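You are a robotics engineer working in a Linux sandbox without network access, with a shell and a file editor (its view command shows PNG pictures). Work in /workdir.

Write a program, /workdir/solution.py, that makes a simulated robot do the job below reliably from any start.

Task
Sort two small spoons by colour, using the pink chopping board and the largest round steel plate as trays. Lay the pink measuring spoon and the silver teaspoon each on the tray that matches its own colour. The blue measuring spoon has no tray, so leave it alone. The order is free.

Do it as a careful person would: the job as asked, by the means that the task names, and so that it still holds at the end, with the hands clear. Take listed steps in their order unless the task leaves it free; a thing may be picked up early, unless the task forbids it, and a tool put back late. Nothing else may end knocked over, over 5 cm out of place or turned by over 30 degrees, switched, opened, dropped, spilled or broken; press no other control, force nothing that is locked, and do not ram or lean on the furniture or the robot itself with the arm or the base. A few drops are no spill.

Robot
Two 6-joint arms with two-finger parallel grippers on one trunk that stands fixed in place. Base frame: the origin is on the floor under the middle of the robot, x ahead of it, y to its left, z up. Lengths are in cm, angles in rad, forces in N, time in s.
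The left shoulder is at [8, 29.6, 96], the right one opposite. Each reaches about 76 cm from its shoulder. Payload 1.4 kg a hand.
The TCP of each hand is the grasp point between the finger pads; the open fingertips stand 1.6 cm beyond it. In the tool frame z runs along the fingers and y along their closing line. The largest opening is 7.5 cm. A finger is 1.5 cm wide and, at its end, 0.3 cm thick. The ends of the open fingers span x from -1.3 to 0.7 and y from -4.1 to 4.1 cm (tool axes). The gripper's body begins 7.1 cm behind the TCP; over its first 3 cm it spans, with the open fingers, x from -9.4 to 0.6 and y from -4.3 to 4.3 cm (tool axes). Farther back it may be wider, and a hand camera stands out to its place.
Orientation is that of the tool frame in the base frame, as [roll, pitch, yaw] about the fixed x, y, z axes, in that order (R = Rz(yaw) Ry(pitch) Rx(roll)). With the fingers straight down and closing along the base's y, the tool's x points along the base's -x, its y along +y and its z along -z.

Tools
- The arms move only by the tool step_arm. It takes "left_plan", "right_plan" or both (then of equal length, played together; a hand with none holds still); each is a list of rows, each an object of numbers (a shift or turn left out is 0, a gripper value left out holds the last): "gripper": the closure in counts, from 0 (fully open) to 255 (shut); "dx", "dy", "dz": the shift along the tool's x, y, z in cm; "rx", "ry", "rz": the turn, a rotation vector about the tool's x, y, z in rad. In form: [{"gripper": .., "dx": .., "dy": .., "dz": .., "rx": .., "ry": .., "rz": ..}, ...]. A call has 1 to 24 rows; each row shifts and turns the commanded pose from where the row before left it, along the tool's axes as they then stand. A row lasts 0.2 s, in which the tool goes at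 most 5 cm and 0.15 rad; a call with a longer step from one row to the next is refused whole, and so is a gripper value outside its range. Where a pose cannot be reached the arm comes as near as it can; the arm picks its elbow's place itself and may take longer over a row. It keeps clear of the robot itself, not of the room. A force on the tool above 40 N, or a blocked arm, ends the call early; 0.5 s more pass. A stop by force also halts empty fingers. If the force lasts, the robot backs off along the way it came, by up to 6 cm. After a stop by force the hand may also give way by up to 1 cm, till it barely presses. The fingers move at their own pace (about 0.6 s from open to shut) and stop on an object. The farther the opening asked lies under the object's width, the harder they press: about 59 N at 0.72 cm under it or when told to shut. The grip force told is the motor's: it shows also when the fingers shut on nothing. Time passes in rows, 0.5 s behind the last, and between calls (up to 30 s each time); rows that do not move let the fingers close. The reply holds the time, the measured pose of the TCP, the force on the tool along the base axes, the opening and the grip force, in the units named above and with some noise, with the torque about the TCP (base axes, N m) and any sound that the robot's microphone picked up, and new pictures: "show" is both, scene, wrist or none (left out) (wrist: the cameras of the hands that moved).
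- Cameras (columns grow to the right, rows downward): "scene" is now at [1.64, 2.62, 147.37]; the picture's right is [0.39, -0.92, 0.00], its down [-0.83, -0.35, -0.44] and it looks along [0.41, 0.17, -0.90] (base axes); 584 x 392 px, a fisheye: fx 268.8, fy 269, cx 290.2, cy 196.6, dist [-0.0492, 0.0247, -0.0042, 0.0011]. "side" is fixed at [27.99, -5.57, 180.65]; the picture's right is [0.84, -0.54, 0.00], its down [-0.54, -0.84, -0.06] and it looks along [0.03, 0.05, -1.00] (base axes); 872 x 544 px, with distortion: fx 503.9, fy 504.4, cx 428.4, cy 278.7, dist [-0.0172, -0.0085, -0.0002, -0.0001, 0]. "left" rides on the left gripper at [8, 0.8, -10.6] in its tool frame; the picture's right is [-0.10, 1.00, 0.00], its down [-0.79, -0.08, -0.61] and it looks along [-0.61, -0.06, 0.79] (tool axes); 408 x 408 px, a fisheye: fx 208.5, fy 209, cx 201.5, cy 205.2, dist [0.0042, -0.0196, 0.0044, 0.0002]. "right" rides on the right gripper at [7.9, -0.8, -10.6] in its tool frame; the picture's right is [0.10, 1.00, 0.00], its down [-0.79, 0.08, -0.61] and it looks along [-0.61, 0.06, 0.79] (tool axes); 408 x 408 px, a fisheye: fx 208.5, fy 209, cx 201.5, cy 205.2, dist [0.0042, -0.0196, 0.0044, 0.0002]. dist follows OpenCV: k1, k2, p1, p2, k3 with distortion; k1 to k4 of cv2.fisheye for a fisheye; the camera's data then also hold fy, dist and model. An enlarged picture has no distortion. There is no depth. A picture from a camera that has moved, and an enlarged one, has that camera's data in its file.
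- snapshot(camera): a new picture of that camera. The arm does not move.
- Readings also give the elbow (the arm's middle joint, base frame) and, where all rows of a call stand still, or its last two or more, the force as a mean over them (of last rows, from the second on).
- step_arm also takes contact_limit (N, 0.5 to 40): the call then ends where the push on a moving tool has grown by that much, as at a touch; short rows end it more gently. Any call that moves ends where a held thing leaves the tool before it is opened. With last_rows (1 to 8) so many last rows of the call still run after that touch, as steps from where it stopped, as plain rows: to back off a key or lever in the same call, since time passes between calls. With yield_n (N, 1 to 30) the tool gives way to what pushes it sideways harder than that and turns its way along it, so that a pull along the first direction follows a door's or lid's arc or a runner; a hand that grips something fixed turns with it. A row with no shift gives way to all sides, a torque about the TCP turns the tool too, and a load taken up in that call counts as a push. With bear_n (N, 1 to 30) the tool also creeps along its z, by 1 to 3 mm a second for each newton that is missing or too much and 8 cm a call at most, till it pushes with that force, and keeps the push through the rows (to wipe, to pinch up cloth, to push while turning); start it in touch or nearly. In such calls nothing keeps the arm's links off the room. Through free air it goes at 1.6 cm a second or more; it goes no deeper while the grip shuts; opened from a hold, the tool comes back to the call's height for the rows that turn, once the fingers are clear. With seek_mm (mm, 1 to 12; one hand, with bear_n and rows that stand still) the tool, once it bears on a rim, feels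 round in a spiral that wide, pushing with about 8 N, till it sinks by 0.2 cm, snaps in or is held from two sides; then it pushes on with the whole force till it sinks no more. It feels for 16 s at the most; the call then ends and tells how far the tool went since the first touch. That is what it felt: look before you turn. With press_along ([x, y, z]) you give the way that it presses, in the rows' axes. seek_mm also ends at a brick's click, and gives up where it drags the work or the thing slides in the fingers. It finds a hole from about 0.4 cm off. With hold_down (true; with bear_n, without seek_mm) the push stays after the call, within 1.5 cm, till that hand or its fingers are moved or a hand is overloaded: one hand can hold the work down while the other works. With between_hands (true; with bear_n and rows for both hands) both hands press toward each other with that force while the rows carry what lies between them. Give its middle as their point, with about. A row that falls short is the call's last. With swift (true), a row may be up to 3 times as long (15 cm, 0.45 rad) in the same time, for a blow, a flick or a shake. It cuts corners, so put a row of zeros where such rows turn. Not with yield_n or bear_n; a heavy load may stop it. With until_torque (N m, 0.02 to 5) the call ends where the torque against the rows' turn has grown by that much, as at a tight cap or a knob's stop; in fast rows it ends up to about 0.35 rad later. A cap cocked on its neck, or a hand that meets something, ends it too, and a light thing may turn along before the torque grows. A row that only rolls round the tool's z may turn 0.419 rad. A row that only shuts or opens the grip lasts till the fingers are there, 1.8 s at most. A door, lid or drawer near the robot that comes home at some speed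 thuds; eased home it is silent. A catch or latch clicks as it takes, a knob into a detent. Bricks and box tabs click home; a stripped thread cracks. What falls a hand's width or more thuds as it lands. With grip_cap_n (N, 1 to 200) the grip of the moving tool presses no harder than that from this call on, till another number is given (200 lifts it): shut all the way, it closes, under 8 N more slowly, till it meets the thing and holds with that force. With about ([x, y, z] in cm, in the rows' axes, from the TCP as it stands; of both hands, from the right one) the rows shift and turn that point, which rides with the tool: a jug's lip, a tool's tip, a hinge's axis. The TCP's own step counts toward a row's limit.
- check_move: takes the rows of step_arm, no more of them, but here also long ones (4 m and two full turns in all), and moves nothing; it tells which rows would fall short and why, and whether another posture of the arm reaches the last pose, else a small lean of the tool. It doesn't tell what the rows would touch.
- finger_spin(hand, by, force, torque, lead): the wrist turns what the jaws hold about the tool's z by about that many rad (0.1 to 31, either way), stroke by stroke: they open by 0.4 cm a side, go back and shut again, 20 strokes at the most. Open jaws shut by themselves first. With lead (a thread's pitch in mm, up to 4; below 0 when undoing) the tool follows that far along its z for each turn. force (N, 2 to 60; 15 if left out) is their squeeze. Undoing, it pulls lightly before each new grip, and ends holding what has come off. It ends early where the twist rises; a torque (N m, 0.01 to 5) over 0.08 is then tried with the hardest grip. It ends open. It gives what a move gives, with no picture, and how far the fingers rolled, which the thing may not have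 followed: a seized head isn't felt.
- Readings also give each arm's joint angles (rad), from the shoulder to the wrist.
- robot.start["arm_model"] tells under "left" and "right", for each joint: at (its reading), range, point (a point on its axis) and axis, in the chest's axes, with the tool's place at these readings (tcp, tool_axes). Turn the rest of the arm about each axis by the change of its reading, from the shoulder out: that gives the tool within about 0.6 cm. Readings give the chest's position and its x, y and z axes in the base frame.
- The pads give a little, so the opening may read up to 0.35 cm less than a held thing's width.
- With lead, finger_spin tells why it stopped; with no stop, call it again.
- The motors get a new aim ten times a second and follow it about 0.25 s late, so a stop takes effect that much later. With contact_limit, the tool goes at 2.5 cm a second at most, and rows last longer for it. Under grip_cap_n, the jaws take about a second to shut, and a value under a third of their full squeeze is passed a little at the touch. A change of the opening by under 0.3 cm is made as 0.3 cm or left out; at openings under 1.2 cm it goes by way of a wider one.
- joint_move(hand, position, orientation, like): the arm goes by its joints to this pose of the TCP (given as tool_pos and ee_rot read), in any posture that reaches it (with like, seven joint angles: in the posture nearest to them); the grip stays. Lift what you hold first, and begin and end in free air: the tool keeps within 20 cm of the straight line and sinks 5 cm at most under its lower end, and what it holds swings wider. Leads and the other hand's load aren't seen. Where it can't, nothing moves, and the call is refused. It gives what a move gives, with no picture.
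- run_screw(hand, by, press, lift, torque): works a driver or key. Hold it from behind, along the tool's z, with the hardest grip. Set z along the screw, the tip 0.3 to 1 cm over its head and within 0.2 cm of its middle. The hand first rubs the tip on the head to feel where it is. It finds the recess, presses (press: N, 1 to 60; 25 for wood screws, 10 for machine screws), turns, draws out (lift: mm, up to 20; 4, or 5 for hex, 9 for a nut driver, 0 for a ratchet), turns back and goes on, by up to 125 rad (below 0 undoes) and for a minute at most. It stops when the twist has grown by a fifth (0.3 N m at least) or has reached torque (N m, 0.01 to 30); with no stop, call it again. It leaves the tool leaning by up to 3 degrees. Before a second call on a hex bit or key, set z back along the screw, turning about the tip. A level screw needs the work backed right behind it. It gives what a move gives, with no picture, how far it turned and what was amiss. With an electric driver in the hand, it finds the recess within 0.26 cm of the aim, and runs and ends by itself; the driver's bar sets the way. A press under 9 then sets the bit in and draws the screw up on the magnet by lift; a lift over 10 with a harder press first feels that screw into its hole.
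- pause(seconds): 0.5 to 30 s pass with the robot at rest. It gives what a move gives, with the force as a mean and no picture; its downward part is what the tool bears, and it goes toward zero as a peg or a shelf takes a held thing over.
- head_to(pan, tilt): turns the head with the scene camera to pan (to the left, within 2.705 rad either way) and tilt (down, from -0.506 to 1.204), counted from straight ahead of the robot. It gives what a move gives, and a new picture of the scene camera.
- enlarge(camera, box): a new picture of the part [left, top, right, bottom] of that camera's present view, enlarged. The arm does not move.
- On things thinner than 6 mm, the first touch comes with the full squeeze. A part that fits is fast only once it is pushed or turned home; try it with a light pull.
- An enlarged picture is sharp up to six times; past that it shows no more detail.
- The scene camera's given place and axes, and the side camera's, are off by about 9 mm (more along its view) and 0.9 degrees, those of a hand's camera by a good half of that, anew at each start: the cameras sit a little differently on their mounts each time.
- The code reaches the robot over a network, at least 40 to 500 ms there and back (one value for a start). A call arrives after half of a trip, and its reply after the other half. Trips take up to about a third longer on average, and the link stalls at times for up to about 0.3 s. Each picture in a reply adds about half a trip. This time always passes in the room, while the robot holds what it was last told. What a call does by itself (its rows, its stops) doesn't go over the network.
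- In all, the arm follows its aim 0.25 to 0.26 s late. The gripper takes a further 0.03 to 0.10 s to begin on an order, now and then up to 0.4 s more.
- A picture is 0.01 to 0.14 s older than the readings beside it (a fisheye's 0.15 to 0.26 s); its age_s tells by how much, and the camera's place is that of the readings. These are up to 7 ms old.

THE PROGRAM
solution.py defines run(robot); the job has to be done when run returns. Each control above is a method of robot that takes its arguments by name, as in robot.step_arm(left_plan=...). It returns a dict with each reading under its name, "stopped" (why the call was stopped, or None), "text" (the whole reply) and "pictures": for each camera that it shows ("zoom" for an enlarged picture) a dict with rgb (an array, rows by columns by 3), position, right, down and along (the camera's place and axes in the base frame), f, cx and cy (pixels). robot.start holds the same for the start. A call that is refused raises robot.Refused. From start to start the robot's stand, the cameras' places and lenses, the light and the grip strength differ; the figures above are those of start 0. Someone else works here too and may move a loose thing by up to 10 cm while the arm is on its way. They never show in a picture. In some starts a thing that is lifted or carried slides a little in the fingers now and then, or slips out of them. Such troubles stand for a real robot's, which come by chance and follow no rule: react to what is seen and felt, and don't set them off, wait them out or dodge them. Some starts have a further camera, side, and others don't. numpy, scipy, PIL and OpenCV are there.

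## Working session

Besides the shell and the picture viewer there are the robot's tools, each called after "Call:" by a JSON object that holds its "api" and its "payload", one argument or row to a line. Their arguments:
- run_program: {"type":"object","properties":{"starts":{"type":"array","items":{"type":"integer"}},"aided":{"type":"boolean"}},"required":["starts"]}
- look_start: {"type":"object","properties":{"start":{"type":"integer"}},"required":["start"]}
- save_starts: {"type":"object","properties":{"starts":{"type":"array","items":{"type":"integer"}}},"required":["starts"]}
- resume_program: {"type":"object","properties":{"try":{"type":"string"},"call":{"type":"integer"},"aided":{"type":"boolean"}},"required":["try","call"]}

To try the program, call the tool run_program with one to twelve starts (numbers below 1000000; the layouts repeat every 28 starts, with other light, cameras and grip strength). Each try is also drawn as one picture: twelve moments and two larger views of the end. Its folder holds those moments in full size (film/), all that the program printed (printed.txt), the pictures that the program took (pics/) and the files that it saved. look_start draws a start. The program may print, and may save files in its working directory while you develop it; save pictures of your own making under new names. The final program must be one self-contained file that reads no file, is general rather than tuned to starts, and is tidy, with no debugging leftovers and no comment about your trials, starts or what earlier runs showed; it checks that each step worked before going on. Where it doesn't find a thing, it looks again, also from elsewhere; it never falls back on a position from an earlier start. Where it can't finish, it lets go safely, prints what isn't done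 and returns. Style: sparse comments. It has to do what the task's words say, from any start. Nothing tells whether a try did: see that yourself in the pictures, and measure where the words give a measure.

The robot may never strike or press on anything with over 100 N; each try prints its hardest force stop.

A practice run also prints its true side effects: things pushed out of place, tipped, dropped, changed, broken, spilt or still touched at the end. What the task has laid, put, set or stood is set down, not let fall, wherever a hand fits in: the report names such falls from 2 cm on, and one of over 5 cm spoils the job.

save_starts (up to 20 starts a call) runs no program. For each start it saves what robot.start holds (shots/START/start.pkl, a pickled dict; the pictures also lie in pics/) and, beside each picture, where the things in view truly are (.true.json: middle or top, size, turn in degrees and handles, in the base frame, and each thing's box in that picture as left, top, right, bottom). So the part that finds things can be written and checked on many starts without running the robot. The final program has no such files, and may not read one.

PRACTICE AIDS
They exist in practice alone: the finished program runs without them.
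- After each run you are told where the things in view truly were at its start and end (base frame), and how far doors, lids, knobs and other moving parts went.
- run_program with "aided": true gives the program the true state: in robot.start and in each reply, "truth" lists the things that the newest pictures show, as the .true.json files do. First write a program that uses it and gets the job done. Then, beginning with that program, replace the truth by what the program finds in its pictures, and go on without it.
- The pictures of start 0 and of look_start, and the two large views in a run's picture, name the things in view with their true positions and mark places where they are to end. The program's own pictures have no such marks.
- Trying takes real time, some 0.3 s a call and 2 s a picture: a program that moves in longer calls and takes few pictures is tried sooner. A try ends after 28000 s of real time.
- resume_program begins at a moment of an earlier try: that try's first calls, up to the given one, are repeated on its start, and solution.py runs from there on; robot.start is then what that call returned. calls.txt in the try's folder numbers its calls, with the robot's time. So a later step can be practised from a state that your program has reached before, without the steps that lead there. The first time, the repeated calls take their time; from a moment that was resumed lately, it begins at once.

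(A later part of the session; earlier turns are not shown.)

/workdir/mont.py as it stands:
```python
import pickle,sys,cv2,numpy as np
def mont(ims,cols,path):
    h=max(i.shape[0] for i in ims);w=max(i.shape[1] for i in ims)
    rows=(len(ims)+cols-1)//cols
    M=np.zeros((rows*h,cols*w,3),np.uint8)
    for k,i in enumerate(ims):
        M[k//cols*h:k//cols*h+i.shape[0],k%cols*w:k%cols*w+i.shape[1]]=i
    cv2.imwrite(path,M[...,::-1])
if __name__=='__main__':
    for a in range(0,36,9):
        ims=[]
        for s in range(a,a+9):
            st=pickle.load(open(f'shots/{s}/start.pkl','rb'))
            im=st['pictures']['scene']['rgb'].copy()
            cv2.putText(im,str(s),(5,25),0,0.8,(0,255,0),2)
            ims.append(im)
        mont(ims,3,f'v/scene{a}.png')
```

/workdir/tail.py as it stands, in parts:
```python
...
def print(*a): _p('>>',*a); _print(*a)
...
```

View /workdir/runs/026_start611112/film.png

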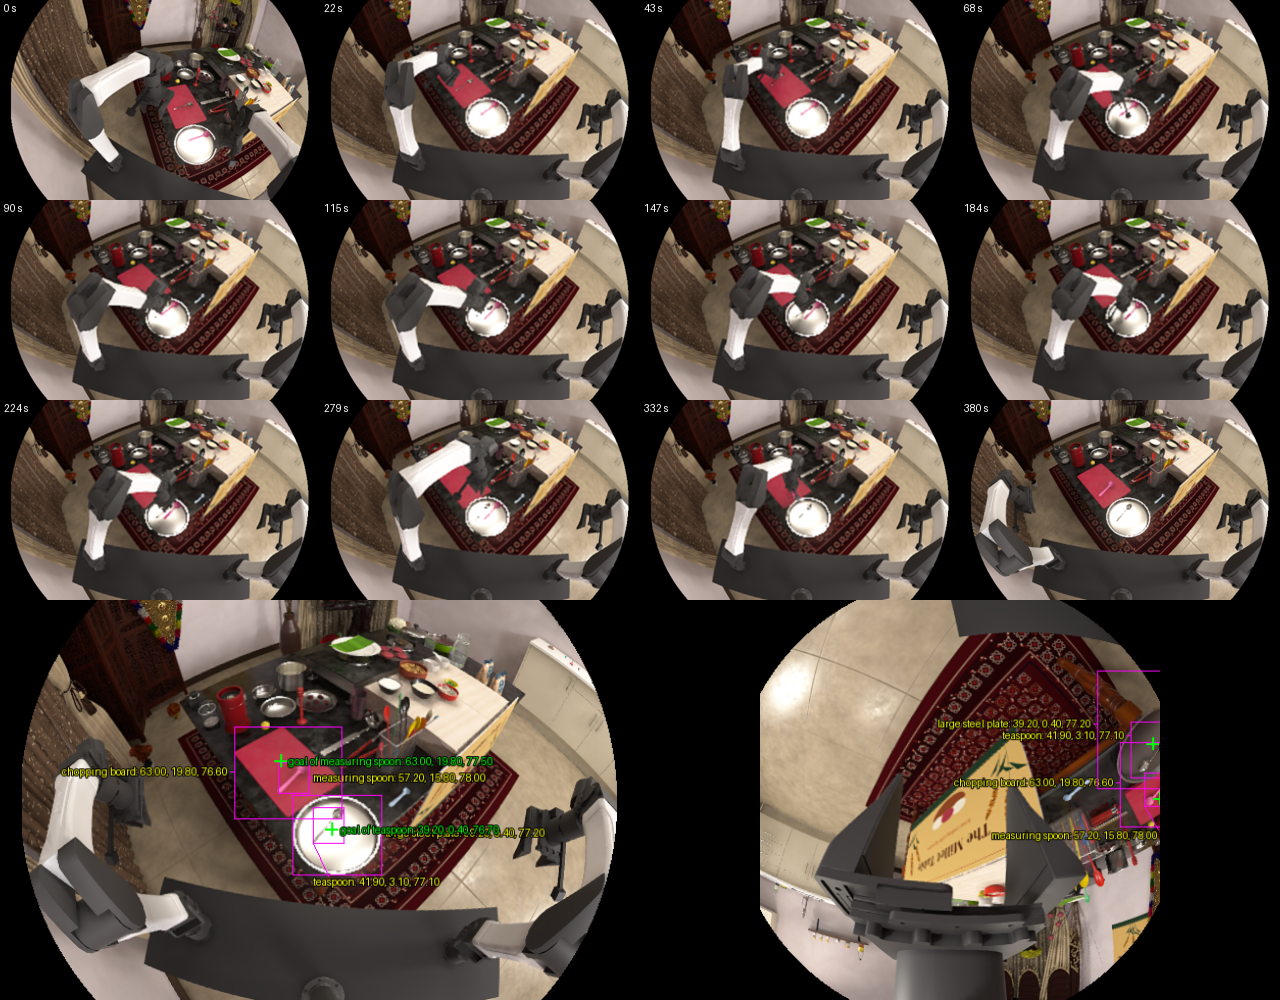

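```bash
cd /workdir && ls runs/026_start611112/pics/*.png | xargs -n1 basename | tr '\n' ' '; python - <<'E'
import cv2,glob,os,numpy as np
from mont import mont
fs=sorted(glob.glob('runs/026_start611112/pics/*.png'))
ims=[]
for f in fs:
    b=os.path.basename(f)
    if b.startswith('000') or 'scene' in b: continue
    if int(b[:3])<38: continue
    im=cv2.imread(f)[...,::-1]
    s=330/max(im.shape[:2])
    im=cv2.resize(im,None,fx=s,fy=s,interpolation=cv2.INTER_AREA).copy()
    cv2.putText(im,b[:-4],(5,20),0,0.6,(0,255,0),2)
    ims.append(im)
mont(ims,6,'v/r611112.png');print(len(ims))
E
```

```text
000_left.png 000_right.png 000_scene.png 000_side.png 005_scene.png 006_zoom.png 010_left.png 011_left.png 014_left.png 017_left.png 019_left.png 022_left.png 038_left.png 059_left.png 064_left.png 087_left.png 097_scene.png 098_zoom.png 102_left.png 104_left.png 119_left.png 127_left.png 147_left.png 156_scene.png 157_zoom.png 161_left.png 163_left.png 165_left.png 167_left.png 182_left.png 187_left.png 208_left.png 217_scene.png 218_zoom.png 221_left.png 223_left.png 226_left.png 239_left.png 253_left.png 255_left.png 269_left.png 277_scene.png 278_zoom.png 27
```

View /workdir/v/r611112.png

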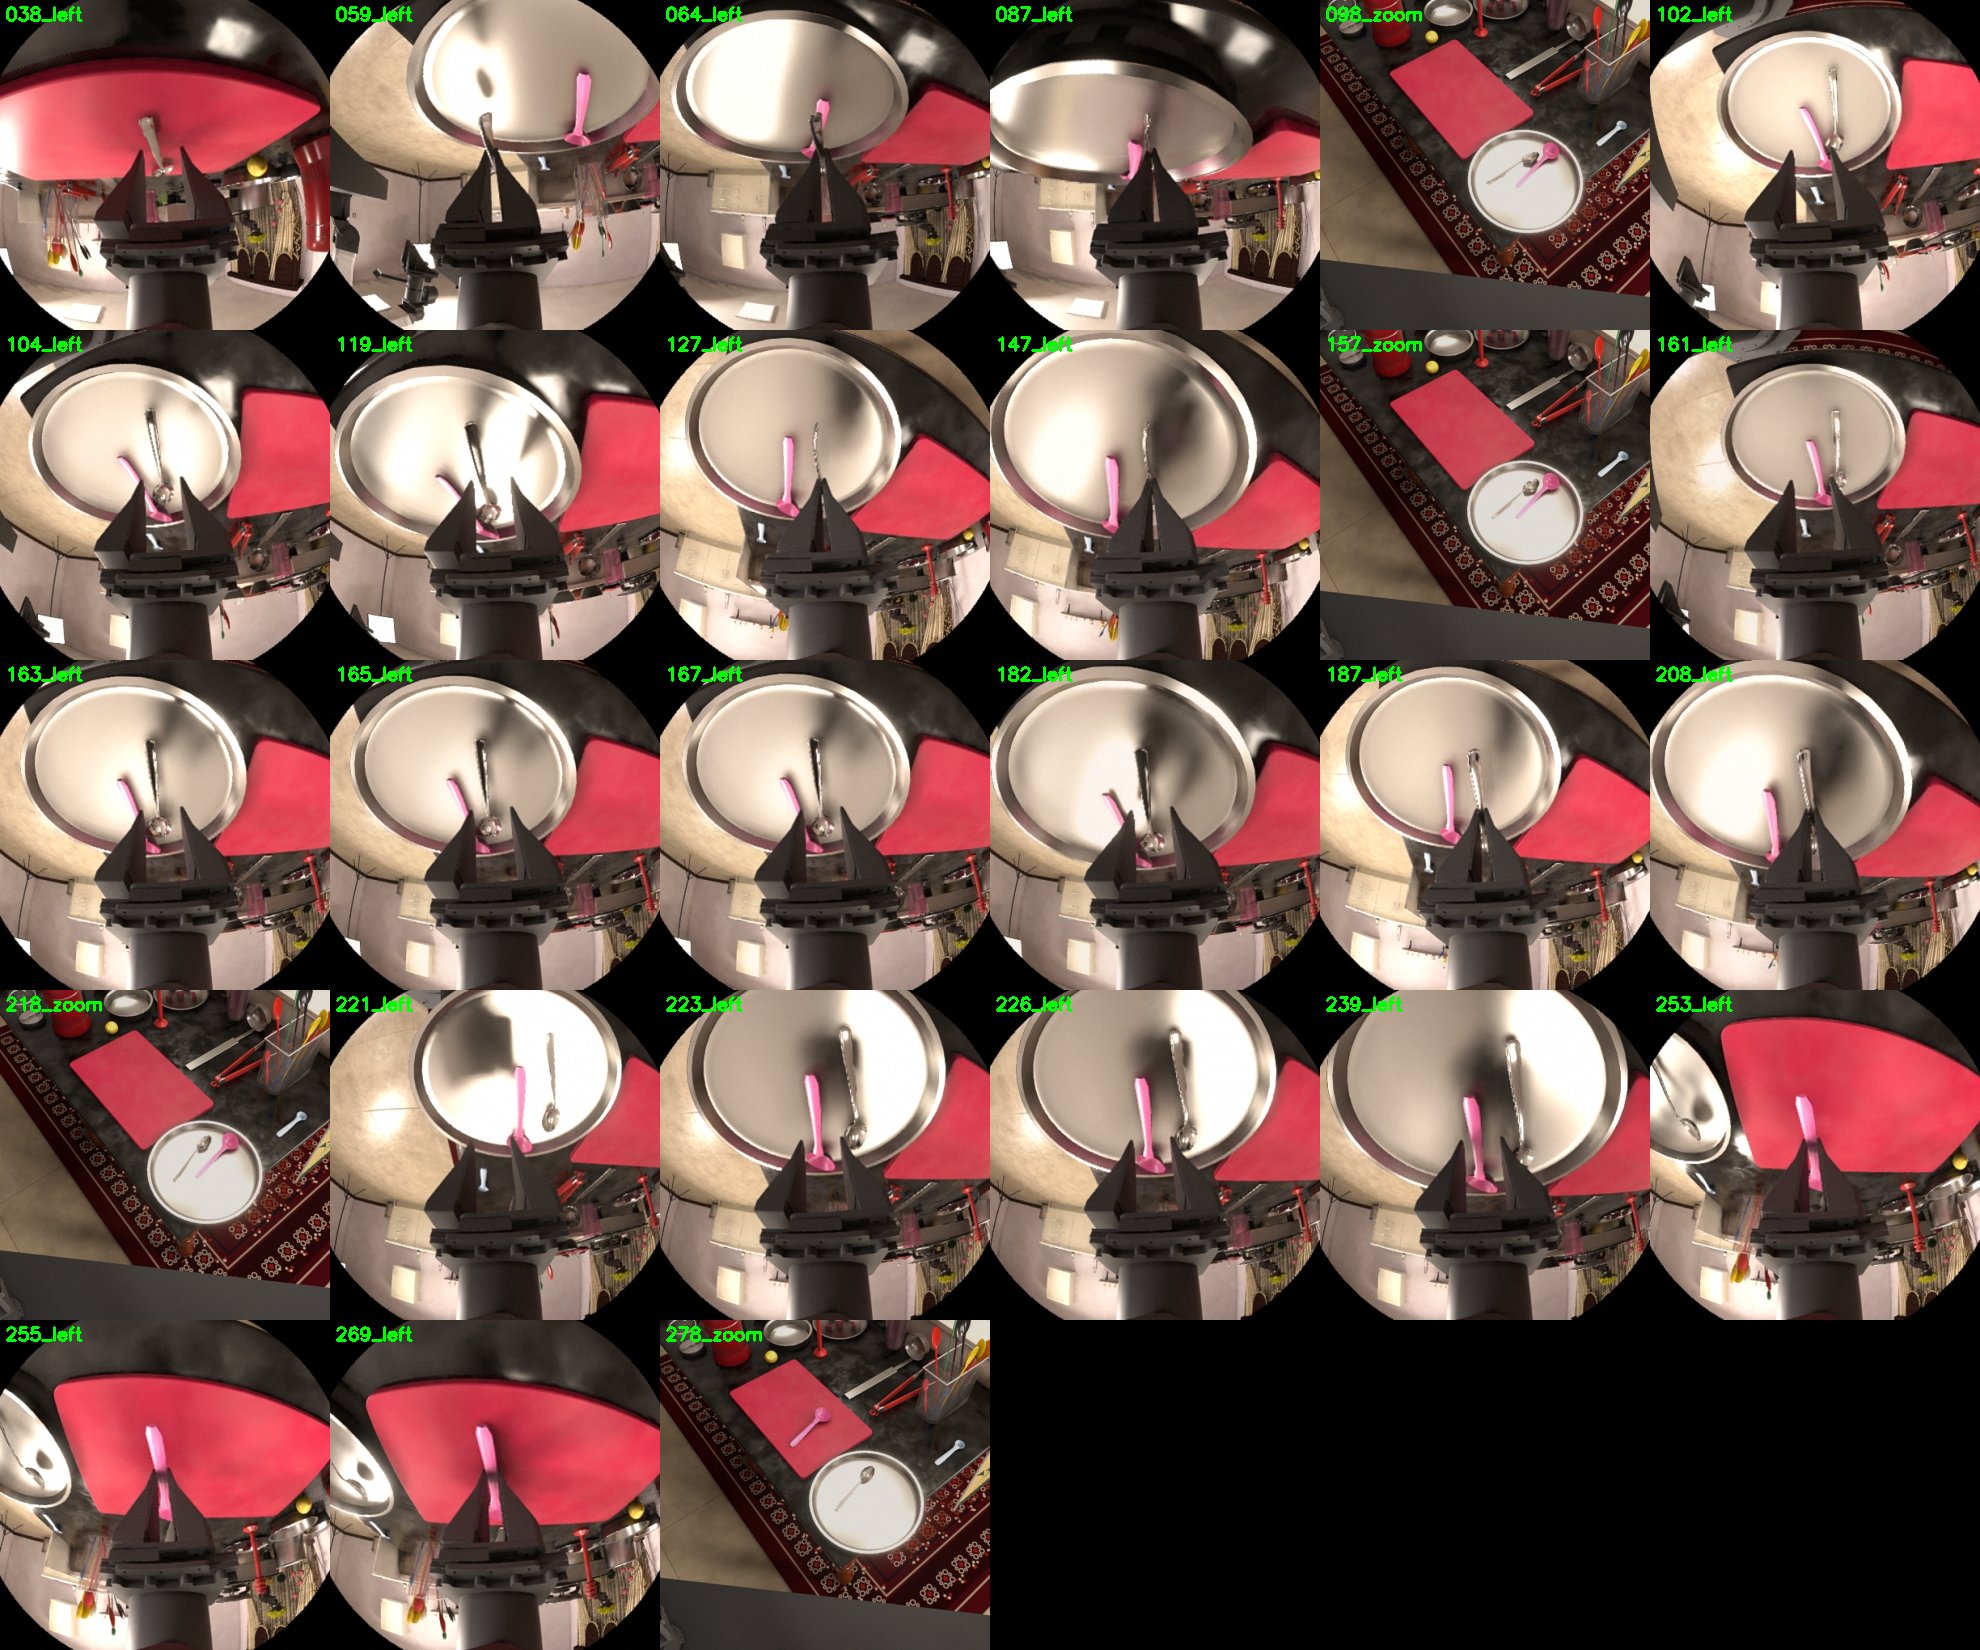

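```bash
cd /workdir && cat lib.py | head -80; cat tail.py; cat runs/026_start611112/pics/059_left.json; echo; cat runs/026_start611112/pics/006_zoom.json; echo; cat tr.sh
```

```text
import pickle,sys,time,glob
import numpy as np,cv2
import core
from core import *
from mont import mont
np.set_printoptions(precision=2,suppress=True,linewidth=200)
def P(d):
    p=Picture.__new__(Picture);p.__dict__.update(d);return p
def T(e,k):
    t=e['truth'][k];return Pose(complex(*t['centre'][:2]),np.exp(1j*np.radians(t['yaw'])))
def err(p,t):
    if not p:return 'None'
    d=(p.at-t.at)/t.way;return '(%.1f %.1f %.0f)'%(d.real,d.imag,np.degrees(np.angle(p.way/t.way)))
def load(run): return pickle.load(open(run+'/log.pkl','rb'))
def label(im,s): cv2.putText(im,s,(4,16),0,0.5,(0,255,0),1,cv2.LINE_AA);return im


import pickle as _pk, copy as _cp, time as _tm
np.set_printoptions(precision=2, suppress=True, linewidth=200)
_LOG=[];_TH={};_T=[0.0];_OUT=[]
_KEY={('measuring spoon',13.5):'pink',('teaspoon',14.0):'tea',('chopping board',22.0):'board',('large steel plate',25.0):'plate',('measuring spoon',9.5):'blue'}
def _p(*a): _OUT.append('%6.1f '%_T[0]+' '.join(str(x) for x in a))
_print=print
def print(*a): _p('>>',*a); _print(*a)
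def _f(p): return 'None' if not p else '(%.1f %.1f %.0f)'%(p.at.real,p.at.imag,np.degrees(np.angle(p.way)))
def _e(p,k):
    if not p or k not in _TH: return ''
    t=_TH[k];w=np.exp(1j*np.radians(t['yaw']));d=(p.at-complex(*t['centre'][:2]))/w
    return 'err(%.1f %.1f %.0f)'%(d.real,d.imag,np.degrees(np.angle(p.way/w)))
def _note(r):
    _T[0]=r.get('time_s',_T[0])
    if r.get('pictures'):
        for t in r.get('truth') or []:
            k=_KEY.get((t['name'],t.get('size',[0])[0]))
            if k:
                if k not in _TH or np.linalg.norm(np.array(_TH[k]['centre'])-t['centre'])>0.25: _p('      TRUTH',k,t['centre'],t['yaw'],t['tilt'],t['foot_top_z'])
                _TH[k]=t
class _Proxy:
    def __init__(s,r): s._r=r;s.start=r.start;s.Refused=r.Refused;s.n=0;_note(r.start)
    def __getattr__(s,n):
        def f(**k):
            r=getattr(s._r,n)(**k);s.n+=1;_note(r)
            if n=='step_arm':
                h='left' if 'left_plan' in k else 'right'
                tip=np.array(r[h+'_tool_pos'])+Rotation.from_euler('xyz',r[h+'_ee_rot']).as_matrix()@TIP
                _p('   #%d'%s.n,h[0],len(k[h+'_plan']),tip,'F',r[h+'_force'],'gap',r[h+'_finger_gap'],r[h+'_grasp_force'],r['stopped'] or '',[(a,r[a]) for a in r if 'reach' in a or 'sound' in a or 'heard' in a] or '')
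            return r
        return f
_LOWFS=find_spoon
def _wrap(name,rep):
    f=globals()[name]
    def g(*a,**k):
        t=_tm.time();o=f(*a,**k);rep(a,o,'%.1fs'%(_tm.time()-t));return o
    globals()[name]=g
def _pic(p): return dict(p.__dict__)
def _rs(a,o,t):
    k='pink' if a[1] is PINK else 'tea'
    _p('spoon' if len(a[5])>20 else 'track',k,'zoom' if a[0].fisheye is None else 'hand',_f(o[0]),'%.2f'%o[1],_e(o[0],k),t)
    J=_J[0]
    _LOG.append(dict(kind='spoon',t=_T[0],k=k,pic=_pic(a[0]),hue=a[2],near=a[3],reach=a[4],floor=a[6](a[3])-FLOOR[J.surface(a[3])],trays={n:tuple(v) for n,v in J.trays.items()},out=(tuple(o[0]) if o[0] else None,o[1]),truth=_cp.deepcopy(_TH),holding=bool(J.hold),last={n.name:tuple(v) for n,v in J.spoons.items()},tip=J.arm.tip))
def _rp(a,o,t):
    _p('plate',_f(o),_e(o,'plate'),t)
    _LOG.append(dict(kind='plate',t=_T[0],pic=_pic(a[0]),near=a[1],reach=a[2],floor=a[3],out=o and tuple(o),truth=_cp.deepcopy(_TH),holding=bool(_J[0].hold)))
def _rb(a,o,t):
    _p('board',*((_f(o[0]),_e(o[0],'board'),'z %.2f'%o[1],np.degrees(o[2])) if o else (None,)),t)
    _LOG.append(dict(kind='board',t=_T[0],pic=_pic(a[0]),guess=tuple(a[2]),z=a[3],pivot=a[4],slack=a[5],out=o and (tuple(o[0]),o[1],o[2]),truth=_cp.deepcopy(_TH),holding=bool(_J[0].hold)))
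def _rf(a,o,t):
    _p('board~',_f(o),_e(o,'board'),t)
    _LOG.append(dict(kind='board~',t=_T[0],pic=_pic(a[0]),near=tuple(a[1]),z=a[2],out=o and tuple(o),truth=_cp.deepcopy(_TH),holding=bool(_J[0].hold)))
_wrap('find_board',_rf);_wrap('find_spoon',_rs);_wrap('find_plate',_rp);_wrap('fit_board',_rb)
_wrap('mount_error',lambda a,o,t:_p('mount',o))
_J=[None]
def _meth(name):
    f=getattr(Job,name)
    def g(s,*a,**k):
        _J[0]=s;_p(name.upper(),*[x.name for x in a if isinstance(x,Shape)]);t=_tm.time();o=f(s,*a,**k)
        if name.startswith('plan'):_p('  plan',np.round(o[0],1),np.round(np.degrees(np.angle(o[1]))),np.degrees(o[2:3]),o[3:],'%.1fs'%(_tm.time()-t))
        if name=='crossing':_p('  cross',[(np.round(a,1),round(np.degrees(np.angle(w)))) for a,w in o])
        return o
    setattr(Job,name,g)
for _n in('survey','calibrate','pick','place','plan_grasp','plan_spot','let_go','withdraw','carry','search','crossing'):_meth(_n)
_run=run
def run(robot):
    try: _run(_Proxy(robot))
    finally:
        open('trace.txt','w').write('\n'.join(_OUT)+'\n')
        _pk.dump(_LOG,open('log.pkl','wb'))
{"position": [30.1, 10.38, 86.46], "right": [0.9113, 0.4117, -0.0137], "down": [0.1551, -0.3121, 0.9373], "along": [0.3816, -0.8562, -0.3482], "f": 208.5, "cx": 201.5, "cy": 205.2, "fy": 209.0, "dist": [0.0042, -0.0196, 0.0044, 0.0002], "model": "fisheye", "age_s": 0.217}
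{"position": [3.01, 0.76, 148.19], "right": [0.0999, -0.995, 0.0], "down": [-0.8379, -0.0841, -0.5393], "along": [0.5366, 0.0539, -0.8421], "f": 616.6, "cx": 323.1, "cy": 240.9, "age_s": 0.185}
#!/bin/bash
# compact trace: run from to
awk -v a=${2:-0} -v b=${3:-9999} '$1>=a && $1<=b' runs/$1/trace.txt | grep -vE "board \(|PLAN_|WITHDRAW|SURVEY|TRUTH blue" | cut -c1-${4:-130}
```

```bash
cd /workdir && cat core.py tail.py > solution.py
```

```text
(no output)
```

Call:
{"api": "run_program", "payload": {
  "starts": [611112],
  "aided": true
}}

```text
start 611112: the program ran to its end; ended at 687 s after 411 calls; force stops 0; side effects: none; picture: runs/027_start611112/film.png
truly, at the start (base frame, cm): measuring spoon middle [44.2, 0.7, 77.2], turned -45.0 degrees; chopping board middle [62.9, 19.8, 76.6], turned -45.0 degrees; teaspoon middle [60.8, 17.7, 77.9], turned -45.0 degrees; large steel plate middle [38.9, 0.7, 77.2], turned -45.0 degrees; measuring spoon middle [54.3, -18.9, 76.6], turned -45.0 degrees; small spoon middle [64.9, -15.7, 82.3], turned -134.0 degrees; long spoon middle [66.7, -18.4, 88.0], turned -151.0 degrees; long spoon middle [68.5, -18.7, 86.1], turned -116.0 degrees; small spoon middle [67.7, -12.5, 81.4], turned 45.0 degrees; long spoon middle [68.9, -20.4, 88.0], turned -163.0 degrees; long spoon middle [70.0, -13.9, 88.0], turned 73.0 degrees; long spoon middle [71.0, -21.8, 87.0], turned -118.0 degrees; cutlery caddy middle [70.1, -17.8, 83.4], turned -45.0 degrees; drink stirrer middle [73.1, -16.3, 89.8], turned 56.0 degrees; drink stirrer middle [72.7, -23.6, 88.4], turned -136.0 degrees; long spoon middle [72.7, -24.3, 88.0], turned -97.0 degrees
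truly, at the end (base frame, cm): measuring spoon middle [59.9, 13.3, 78.1], turned 32.0 degrees; chopping board middle [63.0, 19.8, 76.6], turned -45.0 degrees; teaspoon middle [57.9, 23.4, 77.9], turned 41.0 degrees; large steel plate middle [42.7, -1.8, 77.2], turned -18.0 degrees
truly, parts that move: mixer safety pin slides from 0 (shut) to 4 (open) mm: -0 at the start, -0 to -0 on the way, -0 at the end; mixer drive coupling turns from 0 (shut) to 360 (open) degrees: 0 at the start, 0 to 0 on the way, 0 at the end
Looking again: the teaspoon is not where it was seen.
Looking again: the teaspoon is not where it was seen.
Looking again: the teaspoon is not where it was seen.
Looking again: the teaspoon is not where it was seen.
Looking again: the teaspoon is not where it was seen.
Looking again: the fingers missed the pink measuring spoon.
Not done: the teaspoon is not seen on the plate.
```

```bash
cd /workdir && cp core.py solution.py; ./tr.sh 027_start611112 0 150 150 | grep -v '   #'
```

```text
   0.0       TRUTH pink [44.2, 0.7, 77.2] -45.0 20 [75.7, 78.8]
   0.0       TRUTH board [62.9, 19.8, 76.6] -45.0 0 [76.0, 77.2]
   0.0       TRUTH tea [60.8, 17.7, 77.9] -45.0 0 [77.2, 78.6]
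   0.0       TRUTH plate [38.9, 0.7, 77.2] -45.0 0 [76.0, 78.4]
   7.2 plate (36.7 -0.7 0) err(-0.6 -2.6 45) 0.5s
   7.2 plate (37.5 -0.5 0) err(-0.1 -1.9 45) 0.1s
   7.2 spoon tea zoom (59.7 16.3 -44) 3.57 err(0.2 -1.7 1) 3.2s
   7.2 spoon pink zoom (43.0 -1.0 -47) 3.50 err(0.4 -2.0 -2) 2.5s
   7.2 CALIBRATE
  20.5 mount [ 0.96  0.18 -1.04]
  21.8 board~ (60.9 20.0 138) err(-1.5 -1.3 -177) 0.2s
  21.8 PICK teaspoon
  21.8   plan (59.1+17j) -44.0 [28.] (3.4,) 0.2s
  25.0 board~ (62.1 19.8 136) err(-0.5 -0.6 -179) 0.1s
  25.0 track tea hand (60.2 17.7 -44) 4.12 err(-0.4 -0.4 1) 0.2s
  25.0   plan (59.6+18.3j) -44.0 [30.] (3.4,) 0.3s
  28.3 board~ (61.7 19.8 136) err(-0.8 -0.8 -179) 0.1s
  28.3 track tea hand (59.9 17.6 -44) 4.18 err(-0.6 -0.7 1) 0.2s
  31.0 track tea hand (60.1 17.3 -45) 4.47 err(-0.3 -0.8 0) 0.2s
  45.7 track tea hand (59.7 18.0 -44) 3.22 err(-1.0 -0.6 1) 0.2s
  49.5 PLACE
  49.5   plan (35.4-1.4j) -59.0 [] () 0.0s
  49.5 CARRY
  52.7 CROSSING
  52.7   cross [(np.complex128(50+10.5j), 31), (np.complex128(43.3+5.1j), 31)]
  70.4       TRUTH tea [35.4, -2.8, 82.0] -60.0 4 [81.0, 82.9]
  70.4 plate (40.4 3.2 0) err(-0.7 2.8 45) 0.1s
  70.4   plan (41.2+5.2j) -29.0 [] () 0.0s
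  70.4 CARRY
  70.4 CROSSING
  70.4   cross []
  75.6       TRUTH tea [41.0, 3.7, 82.0] -31.0 3 [81.0, 83.0]
  75.6 plate (40.5 2.5 0) err(-0.1 2.4 45) 0.1s
  96.0       TRUTH pink [44.5, 0.2, 77.3] -45.0 1 [76.3, 78.2]
  96.0       TRUTH tea [42.2, 3.3, 77.7] -31.0 2 [76.9, 78.5]
  96.0       TRUTH plate [39.1, 0.4, 77.2] -46.0 0 [76.0, 78.4]
  96.0 plate None  0.1s
  96.0 LET_GO
 109.3       TRUTH pink [44.1, -0.5, 77.3] -45.0 20 [75.7, 78.8]
 109.3       TRUTH tea [41.9, 2.7, 77.1] -30.0 18 [76.0, 78.3]
 109.3       TRUTH plate [39.0, 0.0, 77.2] -46.0 0 [76.0, 78.4]
 109.3 plate (36.9 -1.4 0) err(-0.5 -2.5 46) 0.4s
 109.3 plate (37.5 -1.1 0) err(-0.2 -1.9 46) 0.1s
 109.3 spoon tea zoom (40.7 1.4 -31) 2.95 err(-0.4 -1.8 -1) 2.8s
 109.3 spoon pink zoom (43.4 -2.6 -47) 3.49 err(1.0 -2.0 -2) 2.2s
 109.3 PICK teaspoon
 109.3   plan (36.9+3.6j) -31.0 [18.] (3.4,) 0.0s
 122.0 plate (40.1 2.3 0) err(-0.9 2.3 46) 0.1s
 122.0 track tea hand (42.5 5.3 -25) 2.03 err(-0.8 2.5 5) 0.2s
 122.0   plan (41.7+5.7j) -25.0 [18.] (3.4,) 0.0s
 125.0 board~ (63.7 21.9 135) err(-0.9 2.1 180) 0.1s
 125.0 plate (40.2 2.4 0) err(-0.9 2.5 46) 0.1s
 125.0 track tea hand (42.4 4.7 -30) 3.16 err(-0.6 2.0 -0) 0.2s
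 125.0   plan (41.6+5.2j) -30.0 [18.] (3.4,) 0.0s
 127.9 plate (40.4 1.9 0) err(-0.4 2.3 46) 0.1s
 127.9 track tea hand (42.2 4.4 -30) 3.31 err(-0.6 1.6 -0) 0.2s
 144.1 track tea hand (41.7 4.4 -29) 3.44 err(-1.2 1.3 1) 0.1s
 147.8 PLACE
 147.8   plan (41.9+3.5j) -30.0 [] () 0.0s
 147.8 CARRY
```

```bash
cd /workdir && ./tr.sh 027_start611112 147 700 130 | grep -v '   #' | grep -v -E 'CROSSING|cross \[\]|CARRY'
```

```text
 147.8 PLACE
 147.8   plan (41.9+3.5j) -30.0 [] () 0.0s
 153.2       TRUTH pink [45.8, -0.1, 82.1] -27.0 89 [79.5, 84.7]
 153.2       TRUTH tea [42.8, 2.3, 82.7] -22.0 87 [81.0, 84.4]
 153.2       TRUTH plate [40.8, -0.1, 77.2] -37.0 0 [76.0, 78.4]
 153.2 plate (41.7 2.0 0) err(-0.5 2.2 37) 0.1s
 174.9       TRUTH pink [46.3, -0.5, 77.8] -26.0 90 [75.0, 80.6]
 174.9       TRUTH tea [43.2, 1.9, 78.2] -22.0 88 [76.3, 80.2]
 174.9       TRUTH plate [41.2, -0.2, 77.2] -37.0 0 [76.0, 78.4]
 174.9 plate (42.2 1.8 0) err(-0.4 2.2 37) 0.1s
 174.9 LET_GO
 188.5       TRUTH pink [46.2, -0.3, 77.2] -25.0 20 [75.7, 78.8]
 188.5       TRUTH tea [43.2, 1.9, 77.1] -7.0 18 [76.0, 78.3]
 188.5 plate (39.1 -1.6 0) err(-0.9 -2.4 37) 0.4s
 188.5 plate (39.9 -1.6 0) err(-0.3 -1.9 37) 0.1s
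 188.5 spoon tea zoom (41.8 0.4 -9) 2.75 err(-1.2 -1.7 -2) 2.7s
 188.5 spoon pink zoom (46.2 -2.4 -28) 3.25 err(0.9 -2.0 -3) 2.1s
 188.5 PICK teaspoon
 188.5   plan (38+1j) -9.0 [18.] (3.4,) 0.0s
 201.2 plate (41.9 2.2 0) err(-0.9 2.3 37) 0.1s
 201.2 track tea hand (43.6 4.3 -4) 1.95 err(0.1 2.4 3) 0.2s
 201.2   plan (38+1j) -9.0 [18.] (3.4,) 0.0s
 204.0 plate (42.3 2.0 0) err(-0.4 2.4 37) 0.1s
 204.0 track tea hand (43.4 4.0 -4) 2.16 err(-0.0 2.1 3) 0.2s
 204.0   plan (42.5+4.1j) -4.0 [18.] (3.4,) 0.0s
 206.8 board~ (63.4 21.9 135) err(-1.1 1.8 180) 0.1s
 206.8 plate (42.5 1.8 0) err(-0.2 2.4 37) 0.1s
 206.8 track tea hand (43.1 3.5 -6) 3.38 err(-0.3 1.6 1) 0.2s
 209.7 track tea hand (43.0 3.3 -7) 3.53 err(-0.3 1.4 0) 0.1s
 225.7 track tea hand (42.7 3.2 -7) 3.17 err(-0.7 1.2 -0) 0.1s
 229.5 PLACE
 229.5   plan (43.3+3.8j) -4.0 [] () 0.0s
 234.7       TRUTH pink [46.9, 2.1, 81.6] 1.0 96 [78.9, 84.3]
 234.7       TRUTH tea [43.3, 2.8, 82.3] 4.0 85 [80.1, 84.6]
 234.7       TRUTH plate [42.2, -1.1, 77.2] -18.0 0 [76.0, 78.4]
 234.7 plate (43.5 0.9 0) err(0.6 2.3 18) 0.1s
 257.7       TRUTH pink [47.8, 1.6, 78.4] 1.0 93 [74.8, 82.0]
 257.7       TRUTH tea [44.2, 2.2, 78.5] 5.0 89 [75.9, 81.2]
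 257.7       TRUTH plate [42.7, -1.3, 77.2] -18.0 0 [76.0, 78.4]
 257.7 plate (43.9 0.9 0) err(0.4 2.4 18) 0.1s
 257.7 LET_GO
 269.7       TRUTH pink [47.1, 1.3, 77.2] -8.0 20 [75.7, 78.8]
 269.7       TRUTH tea [43.8, 2.4, 77.1] 13.0 13 [76.0, 78.2]
 269.7 plate (40.6 -2.6 0) err(-1.6 -1.9 18) 0.4s
 269.7 plate (41.2 -2.4 0) err(-1.1 -1.6 18) 0.1s
 269.7 spoon tea zoom (42.2 0.8 14) 3.06 err(-1.9 -1.2 1) 2.9s
 269.7 spoon pink zoom (46.1 -0.3 -10) 3.08 err(-0.8 -1.7 -2) 2.2s
 269.7 PICK teaspoon
 269.7   plan (37.4-0.4j) 14.0 [18.] (3.4,) 0.0s
 282.8 plate (43.9 0.2 0) err(0.7 1.8 18) 0.1s
 282.8 track tea hand (44.6 5.1 21) 1.64 err(1.4 2.5 8) 0.2s
 282.8   plan (37.4-0.4j) 14.0 [18.] (3.4,) 0.0s
 285.8 plate (43.3 0.9 0) err(-0.1 2.3 18) 0.1s
 285.8 track tea hand (44.2 4.0 14) 1.61 err(0.8 1.5 1) 0.2s
 285.8   plan (37.4-0.4j) 14.0 [18.] (3.4,) 0.0s
 288.9 plate (42.8 0.8 0) err(-0.5 2.0 18) 0.1s
 288.9 track tea hand (49.9 3.6 4) 0.77 err(6.2 -0.2 -9) 0.2s
 288.9 >> Looking again: the teaspoon is not where it was seen.
 295.2 plate (40.5 -2.7 0) err(-1.7 -2.0 18) 0.4s
 295.2 plate (41.3 -2.5 0) err(-1.0 -1.5 18) 0.1s
 295.2 spoon tea zoom (42.2 0.8 13) 3.09 err(-1.9 -1.2 0) 3.0s
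 295.2 spoon pink zoom (46.1 -0.3 -10) 3.04 err(-0.8 -1.7 -2) 2.3s
 295.2 PICK teaspoon
 295.2   plan (37.4-0.4j) 13.0 [18.] (3.4,) 0.0s
 307.2 plate (43.7 0.2 0) err(0.4 1.7 18) 0.1s
 307.2 track tea hand (44.6 5.6 25) 1.67 err(1.5 3.0 12) 0.2s
 307.2   plan (37.4-0.4j) 13.0 [18.] (3.4,) 0.0s
 310.0 plate (43.3 0.9 0) err(-0.1 2.2 18) 0.1s
 310.0 track tea hand (44.3 4.3 16) 1.74 err(0.9 1.8 3) 0.2s
 310.0   plan (37.4-0.4j) 13.0 [18.] (3.4,) 0.0s
 313.0 plate (43.0 0.9 0) err(-0.4 2.2 18) 0.1s
 313.0 track tea hand (50.7 -1.4 1) 0.91 err(5.8 -5.3 -12) 0.2s
 313.0 >> Looking again: the teaspoon is not where it was seen.
 319.2 plate (40.6 -2.6 0) err(-1.6 -1.9 18) 0.4s
 319.2 plate (41.4 -2.6 0) err(-0.9 -1.7 18) 0.1s
 319.2 spoon tea zoom (42.2 0.8 14) 3.13 err(-1.9 -1.2 1) 3.0s
 319.2 spoon pink zoom (46.0 -0.3 -10) 3.06 err(-0.8 -1.7 -2) 2.3s
 319.2 PICK teaspoon
 319.2   plan (37.4-0.4j) 14.0 [18.] (3.4,) 0.0s
 331.1 plate (43.9 0.2 0) err(0.7 1.8 18) 0.1s
 331.1 track tea hand (44.7 5.7 25) 1.63 err(1.6 3.0 12) 0.2s
 331.1   plan (37.4-0.4j) 14.0 [18.] (3.4,) 0.0s
 333.9 plate (43.3 0.7 0) err(-0.0 2.1 18) 0.1s
 333.9 track tea hand (44.4 3.7 10) 1.69 err(0.9 1.1 -3) 0.2s
 333.9   plan (37.4-0.4j) 14.0 [18.] (3.4,) 0.0s
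 337.0 plate (42.8 0.8 0) err(-0.5 2.0 18) 0.1s
 337.0 track tea hand (40.0 3.5 31) 0.82 err(-3.4 1.9 18) 0.2s
 337.0 >> Looking again: the teaspoon is not where it was seen.
 343.2 plate (40.6 -2.6 0) err(-1.6 -1.9 18) 0.4s
 343.2 plate (41.2 -2.4 0) err(-1.1 -1.6 18) 0.1s
 343.2 spoon tea zoom (42.2 0.8 14) 3.06 err(-1.9 -1.2 1) 3.0s
 343.2 spoon pink zoom (46.0 -0.3 -10) 3.05 err(-0.8 -1.7 -2) 2.3s
 343.2 PICK teaspoon
 343.2   plan (37.4-0.4j) 14.0 [18.] (3.4,) 0.0s
 355.2 plate (43.7 0.2 0) err(0.5 1.8 18) 0.1s
 355.2 track tea hand (44.5 5.3 23) 1.68 err(1.3 2.7 10) 0.2s
 355.2   plan (37.4-0.4j) 14.0 [18.] (3.4,) 0.0s
 358.0 plate (43.3 0.9 0) err(-0.1 2.3 18) 0.1s
 358.0 track tea hand (44.1 4.3 16) 1.87 err(0.8 1.8 3) 0.2s
 358.0   plan (37.4-0.4j) 14.0 [18.] (3.4,) 0.0s
 361.1 plate (42.8 0.7 0) err(-0.6 2.0 18) 0.1s
 361.1 track tea hand (40.3 3.5 29) 0.84 err(-3.2 1.9 16) 0.2s
 361.1 >> Looking again: the teaspoon is not where it was seen.
 367.4 plate (40.5 -2.7 0) err(-1.6 -2.0 18) 0.4s
 367.4 plate (41.1 -2.5 0) err(-1.1 -1.6 18) 0.1s
 367.4 spoon tea zoom (42.2 0.8 13) 3.10 err(-1.9 -1.2 0) 2.9s
 367.4 spoon pink zoom (46.1 -0.2 -10) 3.06 err(-0.8 -1.7 -2) 2.3s
 367.4 PICK teaspoon
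 367.4   plan (37.4-0.4j) 13.0 [18.] (3.4,) 0.0s
 379.3 plate (43.7 0.2 0) err(0.5 1.7 18) 0.1s
 379.3 track tea hand (44.5 5.2 22) 1.70 err(1.3 2.6 9) 0.2s
 379.3   plan (37.4-0.4j) 13.0 [18.] (3.4,) 0.0s
 382.2 plate (43.3 0.9 0) err(-0.1 2.2 18) 0.1s
 382.2 track tea hand (44.0 4.4 16) 1.63 err(0.6 1.9 3) 0.2s
 382.2   plan (37.4-0.4j) 13.0 [18.] (3.4,) 0.0s
 385.2 plate (42.9 0.7 0) err(-0.4 2.0 18) 0.1s
 385.2 track tea hand (41.7 -1.7 4) 0.84 err(-3.0 -3.5 -9) 0.2s
 385.2 >> Looking again: the teaspoon is not where it was seen.
 391.6 plate (40.6 -2.6 0) err(-1.6 -1.9 18) 0.4s
 391.6 plate (41.2 -2.4 0) err(-1.1 -1.6 18) 0.1s
 391.6 spoon tea zoom (42.2 0.8 14) 3.09 err(-2.0 -1.2 1) 3.0s
 391.6 spoon pink zoom (46.0 -0.3 -10) 3.04 err(-0.8 -1.7 -2) 2.4s
 391.6 PICK pink measuring spoon
 391.6   plan (45.2-0.1j) -10.0 [18.] (3.4,) 0.0s
 403.5 plate (43.6 0.8 0) err(0.2 2.2 18) 0.1s
 403.5 track pink hand (47.3 3.0 -9) 2.73 err(0.0 1.7 -1) 0.2s
 403.5   plan (42+3.9j) -9.0 [18.] (3.4,) 0.0s
 406.3 board~ (63.4 21.9 135) err(-1.2 1.7 180) 0.1s
 406.3 plate (43.5 0.9 0) err(0.0 2.3 18) 0.1s
 406.3 track pink hand (47.0 2.8 -11) 3.58 err(-0.3 1.5 -3) 0.1s
 409.0 track pink hand (46.7 2.7 -10) 3.52 err(-0.5 1.3 -2) 0.1s
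 411.5 track pink hand (46.8 2.7 -10) 3.48 err(-0.5 1.3 -2) 0.1s
 426.1 track pink hand (46.4 2.7 -10) 3.58 err(-1.0 1.2 -2) 0.1s
 429.6 PLACE
 429.6   plan (55.6+21.5j) -9.0 [] () 0.4s
 433.0   cross [(np.complex128(45.7+8.1j), -103), (np.complex128(51.4+15.8j), -103)]
 454.5       TRUTH pink [61.2, 19.9, 81.8] -11.0 24 [80.1, 83.6]
 454.5       TRUTH tea [58.1, 21.1, 81.6] 4.0 14 [80.1, 83.2]
 454.5       TRUTH plate [42.7, -1.8, 77.2] -18.0 0 [76.0, 78.4]
 454.5 board~ (62.2 20.7 138) err(-1.2 0.0 -177) 0.1s
 473.1       TRUTH pink [61.9, 20.1, 78.6] -5.0 93 [75.7, 81.5]
 473.1       TRUTH tea [58.7, 21.0, 79.1] -1.0 87 [77.1, 81.1]
 473.1 board~ (62.4 20.5 135) err(-0.9 0.0 180) 0.1s
 473.1 LET_GO
 485.0       TRUTH pink [61.9, 20.1, 78.1] -9.0 24 [76.5, 79.7]
 485.0       TRUTH tea [58.6, 21.2, 77.9] 7.0 18 [76.8, 79.1]
 485.0 plate (40.5 -3.0 0) err(-1.7 -1.9 18) 0.4s
 485.0 plate (41.3 -3.0 0) err(-1.0 -1.6 18) 0.1s
 485.0 spoon tea zoom (57.4 19.9 6) 3.44 err(-1.4 -1.2 -1) 3.1s
 485.0 spoon pink zoom (61.9 18.3 -10) 3.46 err(0.3 -1.8 -1) 2.4s
 485.0 PICK pink measuring spoon
 485.0   plan (61+18.5j) -10.0 [30.] (3.4,) 0.3s
 498.6 board~ (62.5 20.2 135) err(-0.6 -0.1 180) 0.2s
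 498.6 track pink hand (62.5 20.1 -8) 3.26 err(0.6 0.1 1) 0.2s
 498.6   plan (59.6+20.5j) -8.0 [26.] (3.4,) 0.2s
 501.7 board~ (62.3 20.6 138) err(-1.0 0.0 -177) 0.1s
 501.7 track pink hand (63.5 19.9 -7) 3.40 err(1.6 0.1 2) 0.2s
 519.0       TRUTH pink [62.8, 19.0, 78.0] -4.0 20 [76.5, 79.6]
 519.0       TRUTH tea [59.7, 19.5, 77.9] 17.0 8 [77.0, 78.9]
 519.0 track pink hand (60.9 19.7 -3) 2.81 err(-1.9 0.6 1) 0.1s
 519.0 >> Looking again: the fingers missed the pink measuring spoon.
 527.9 plate (40.5 -3.1 0) err(-1.7 -1.9 18) 0.4s
 527.9 plate (41.3 -3.1 0) err(-1.0 -1.6 18) 0.1s
 527.9 spoon tea zoom (58.7 18.2 18) 3.10 err(-1.4 -1.1 1) 3.0s
 527.9 spoon pink zoom (61.8 17.5 -7) 3.83 err(-0.8 -1.6 -2) 2.3s
 527.9 PICK pink measuring spoon
 527.9   plan (60.9+17.6j) -7.0 [30.] (3.4,) 0.3s
 539.6 board~ (62.8 20.5 135) err(-0.6 0.2 180) 0.1s
 539.6 track pink hand (61.7 19.4 -5) 3.77 err(-1.2 0.3 -0) 0.1s
 539.6   plan (55.8+20j) -5.0 [18.] (3.4,) 0.0s
 542.7 board~ (62.2 20.5 135) err(-1.0 -0.2 180) 0.1s
 542.7 track pink hand (61.8 19.5 -6) 3.75 err(-1.0 0.4 -1) 0.2s
 556.2 track pink hand (61.1 19.5 -7) 3.46 err(-1.8 0.4 -2) 0.1s
 559.9 PLACE
 559.9   plan (55.9+23.5j) 25.0 [] () 0.3s
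 567.3       TRUTH pink [62.0, 25.2, 82.1] 29.0 96 [79.3, 84.9]
 567.3       TRUTH tea [58.9, 24.2, 82.7] 34.0 89 [81.2, 84.3]
 567.3 board~ (63.0 21.1 135) err(-0.9 0.9 180) 0.1s
 588.0       TRUTH pink [62.3, 25.2, 78.6] 29.0 95 [75.6, 81.6]
 588.0       TRUTH tea [59.2, 24.3, 79.2] 34.0 87 [77.4, 80.9]
 588.0 board~ (63.2 21.1 135) err(-0.8 1.0 180) 0.1s
 588.0 LET_GO
 599.8       TRUTH pink [62.3, 25.3, 78.1] 28.0 24 [76.5, 79.7]
 599.8       TRUTH tea [59.0, 24.5, 78.0] 41.0 17 [76.7, 79.2]
 599.8 plate (40.5 -3.1 0) err(-1.7 -1.9 18) 0.4s
 599.8 plate (41.3 -3.1 0) err(-0.9 -1.6 18) 0.1s
 599.8 spoon tea zoom (57.9 23.1 40) 3.23 err(-1.7 -0.3 -1) 3.1s
 599.8 spoon pink zoom (62.0 24.2 27) 3.41 err(-0.8 -0.8 -1) 2.4s
 599.8 PICK pink measuring spoon
 599.8   plan (61.6+24j) 27.0 [34.] (3.4,) 0.3s
 613.5 board~ (62.7 20.0 135) err(-0.3 -0.0 180) 0.2s
 613.5 track pink hand (61.9 25.5 29) 3.23 err(-0.3 0.3 1) 0.2s
 613.5   plan (60.6+24.8j) 29.0 [30.] (3.4,) 0.1s
 616.4 board~ (62.7 20.4 138) err(-0.6 0.3 -177) 0.1s
 616.4 track pink hand (62.1 25.9 28) 3.65 err(0.1 0.6 -0) 0.1s
 633.7       TRUTH tea [58.6, 23.9, 78.1] 45.0 42 [76.5, 79.6]
 633.7 track pink hand (61.3 25.1 29) 2.86 err(-0.9 0.5 -1) 0.1s
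 637.3 PLACE
 637.3   plan (58.4+13.6j) 14.0 [] () 1.2s
 647.2       TRUTH pink [59.6, 13.3, 82.8] 25.0 89 [80.4, 85.2]
 647.2       TRUTH tea [57.9, 23.4, 77.9] 41.0 0 [77.2, 78.6]
 647.2 board~ (62.3 20.4 135) err(-0.9 -0.0 180) 0.1s
 666.6       TRUTH pink [60.0, 13.2, 78.8] 25.0 88 [76.2, 81.4]
 666.6 board~ (61.9 20.4 135) err(-1.2 -0.3 180) 0.1s
 666.6 LET_GO
 679.0       TRUTH pink [59.9, 13.3, 78.1] 32.0 20 [76.5, 79.6]
 679.0 plate (40.4 -3.1 0) err(-1.8 -2.0 18) 0.5s
 679.0 plate (41.2 -3.1 0) err(-1.0 -1.7 18) 0.1s
 679.0 spoon tea zoom (56.8 21.9 41) 4.27 err(-1.8 -0.4 -0) 3.4s
 679.0 spoon pink zoom (58.8 11.7 30) 4.02 err(-1.8 -0.8 -2) 2.6s
 687.3 >> Not done: the teaspoon is not seen on the plate.
```

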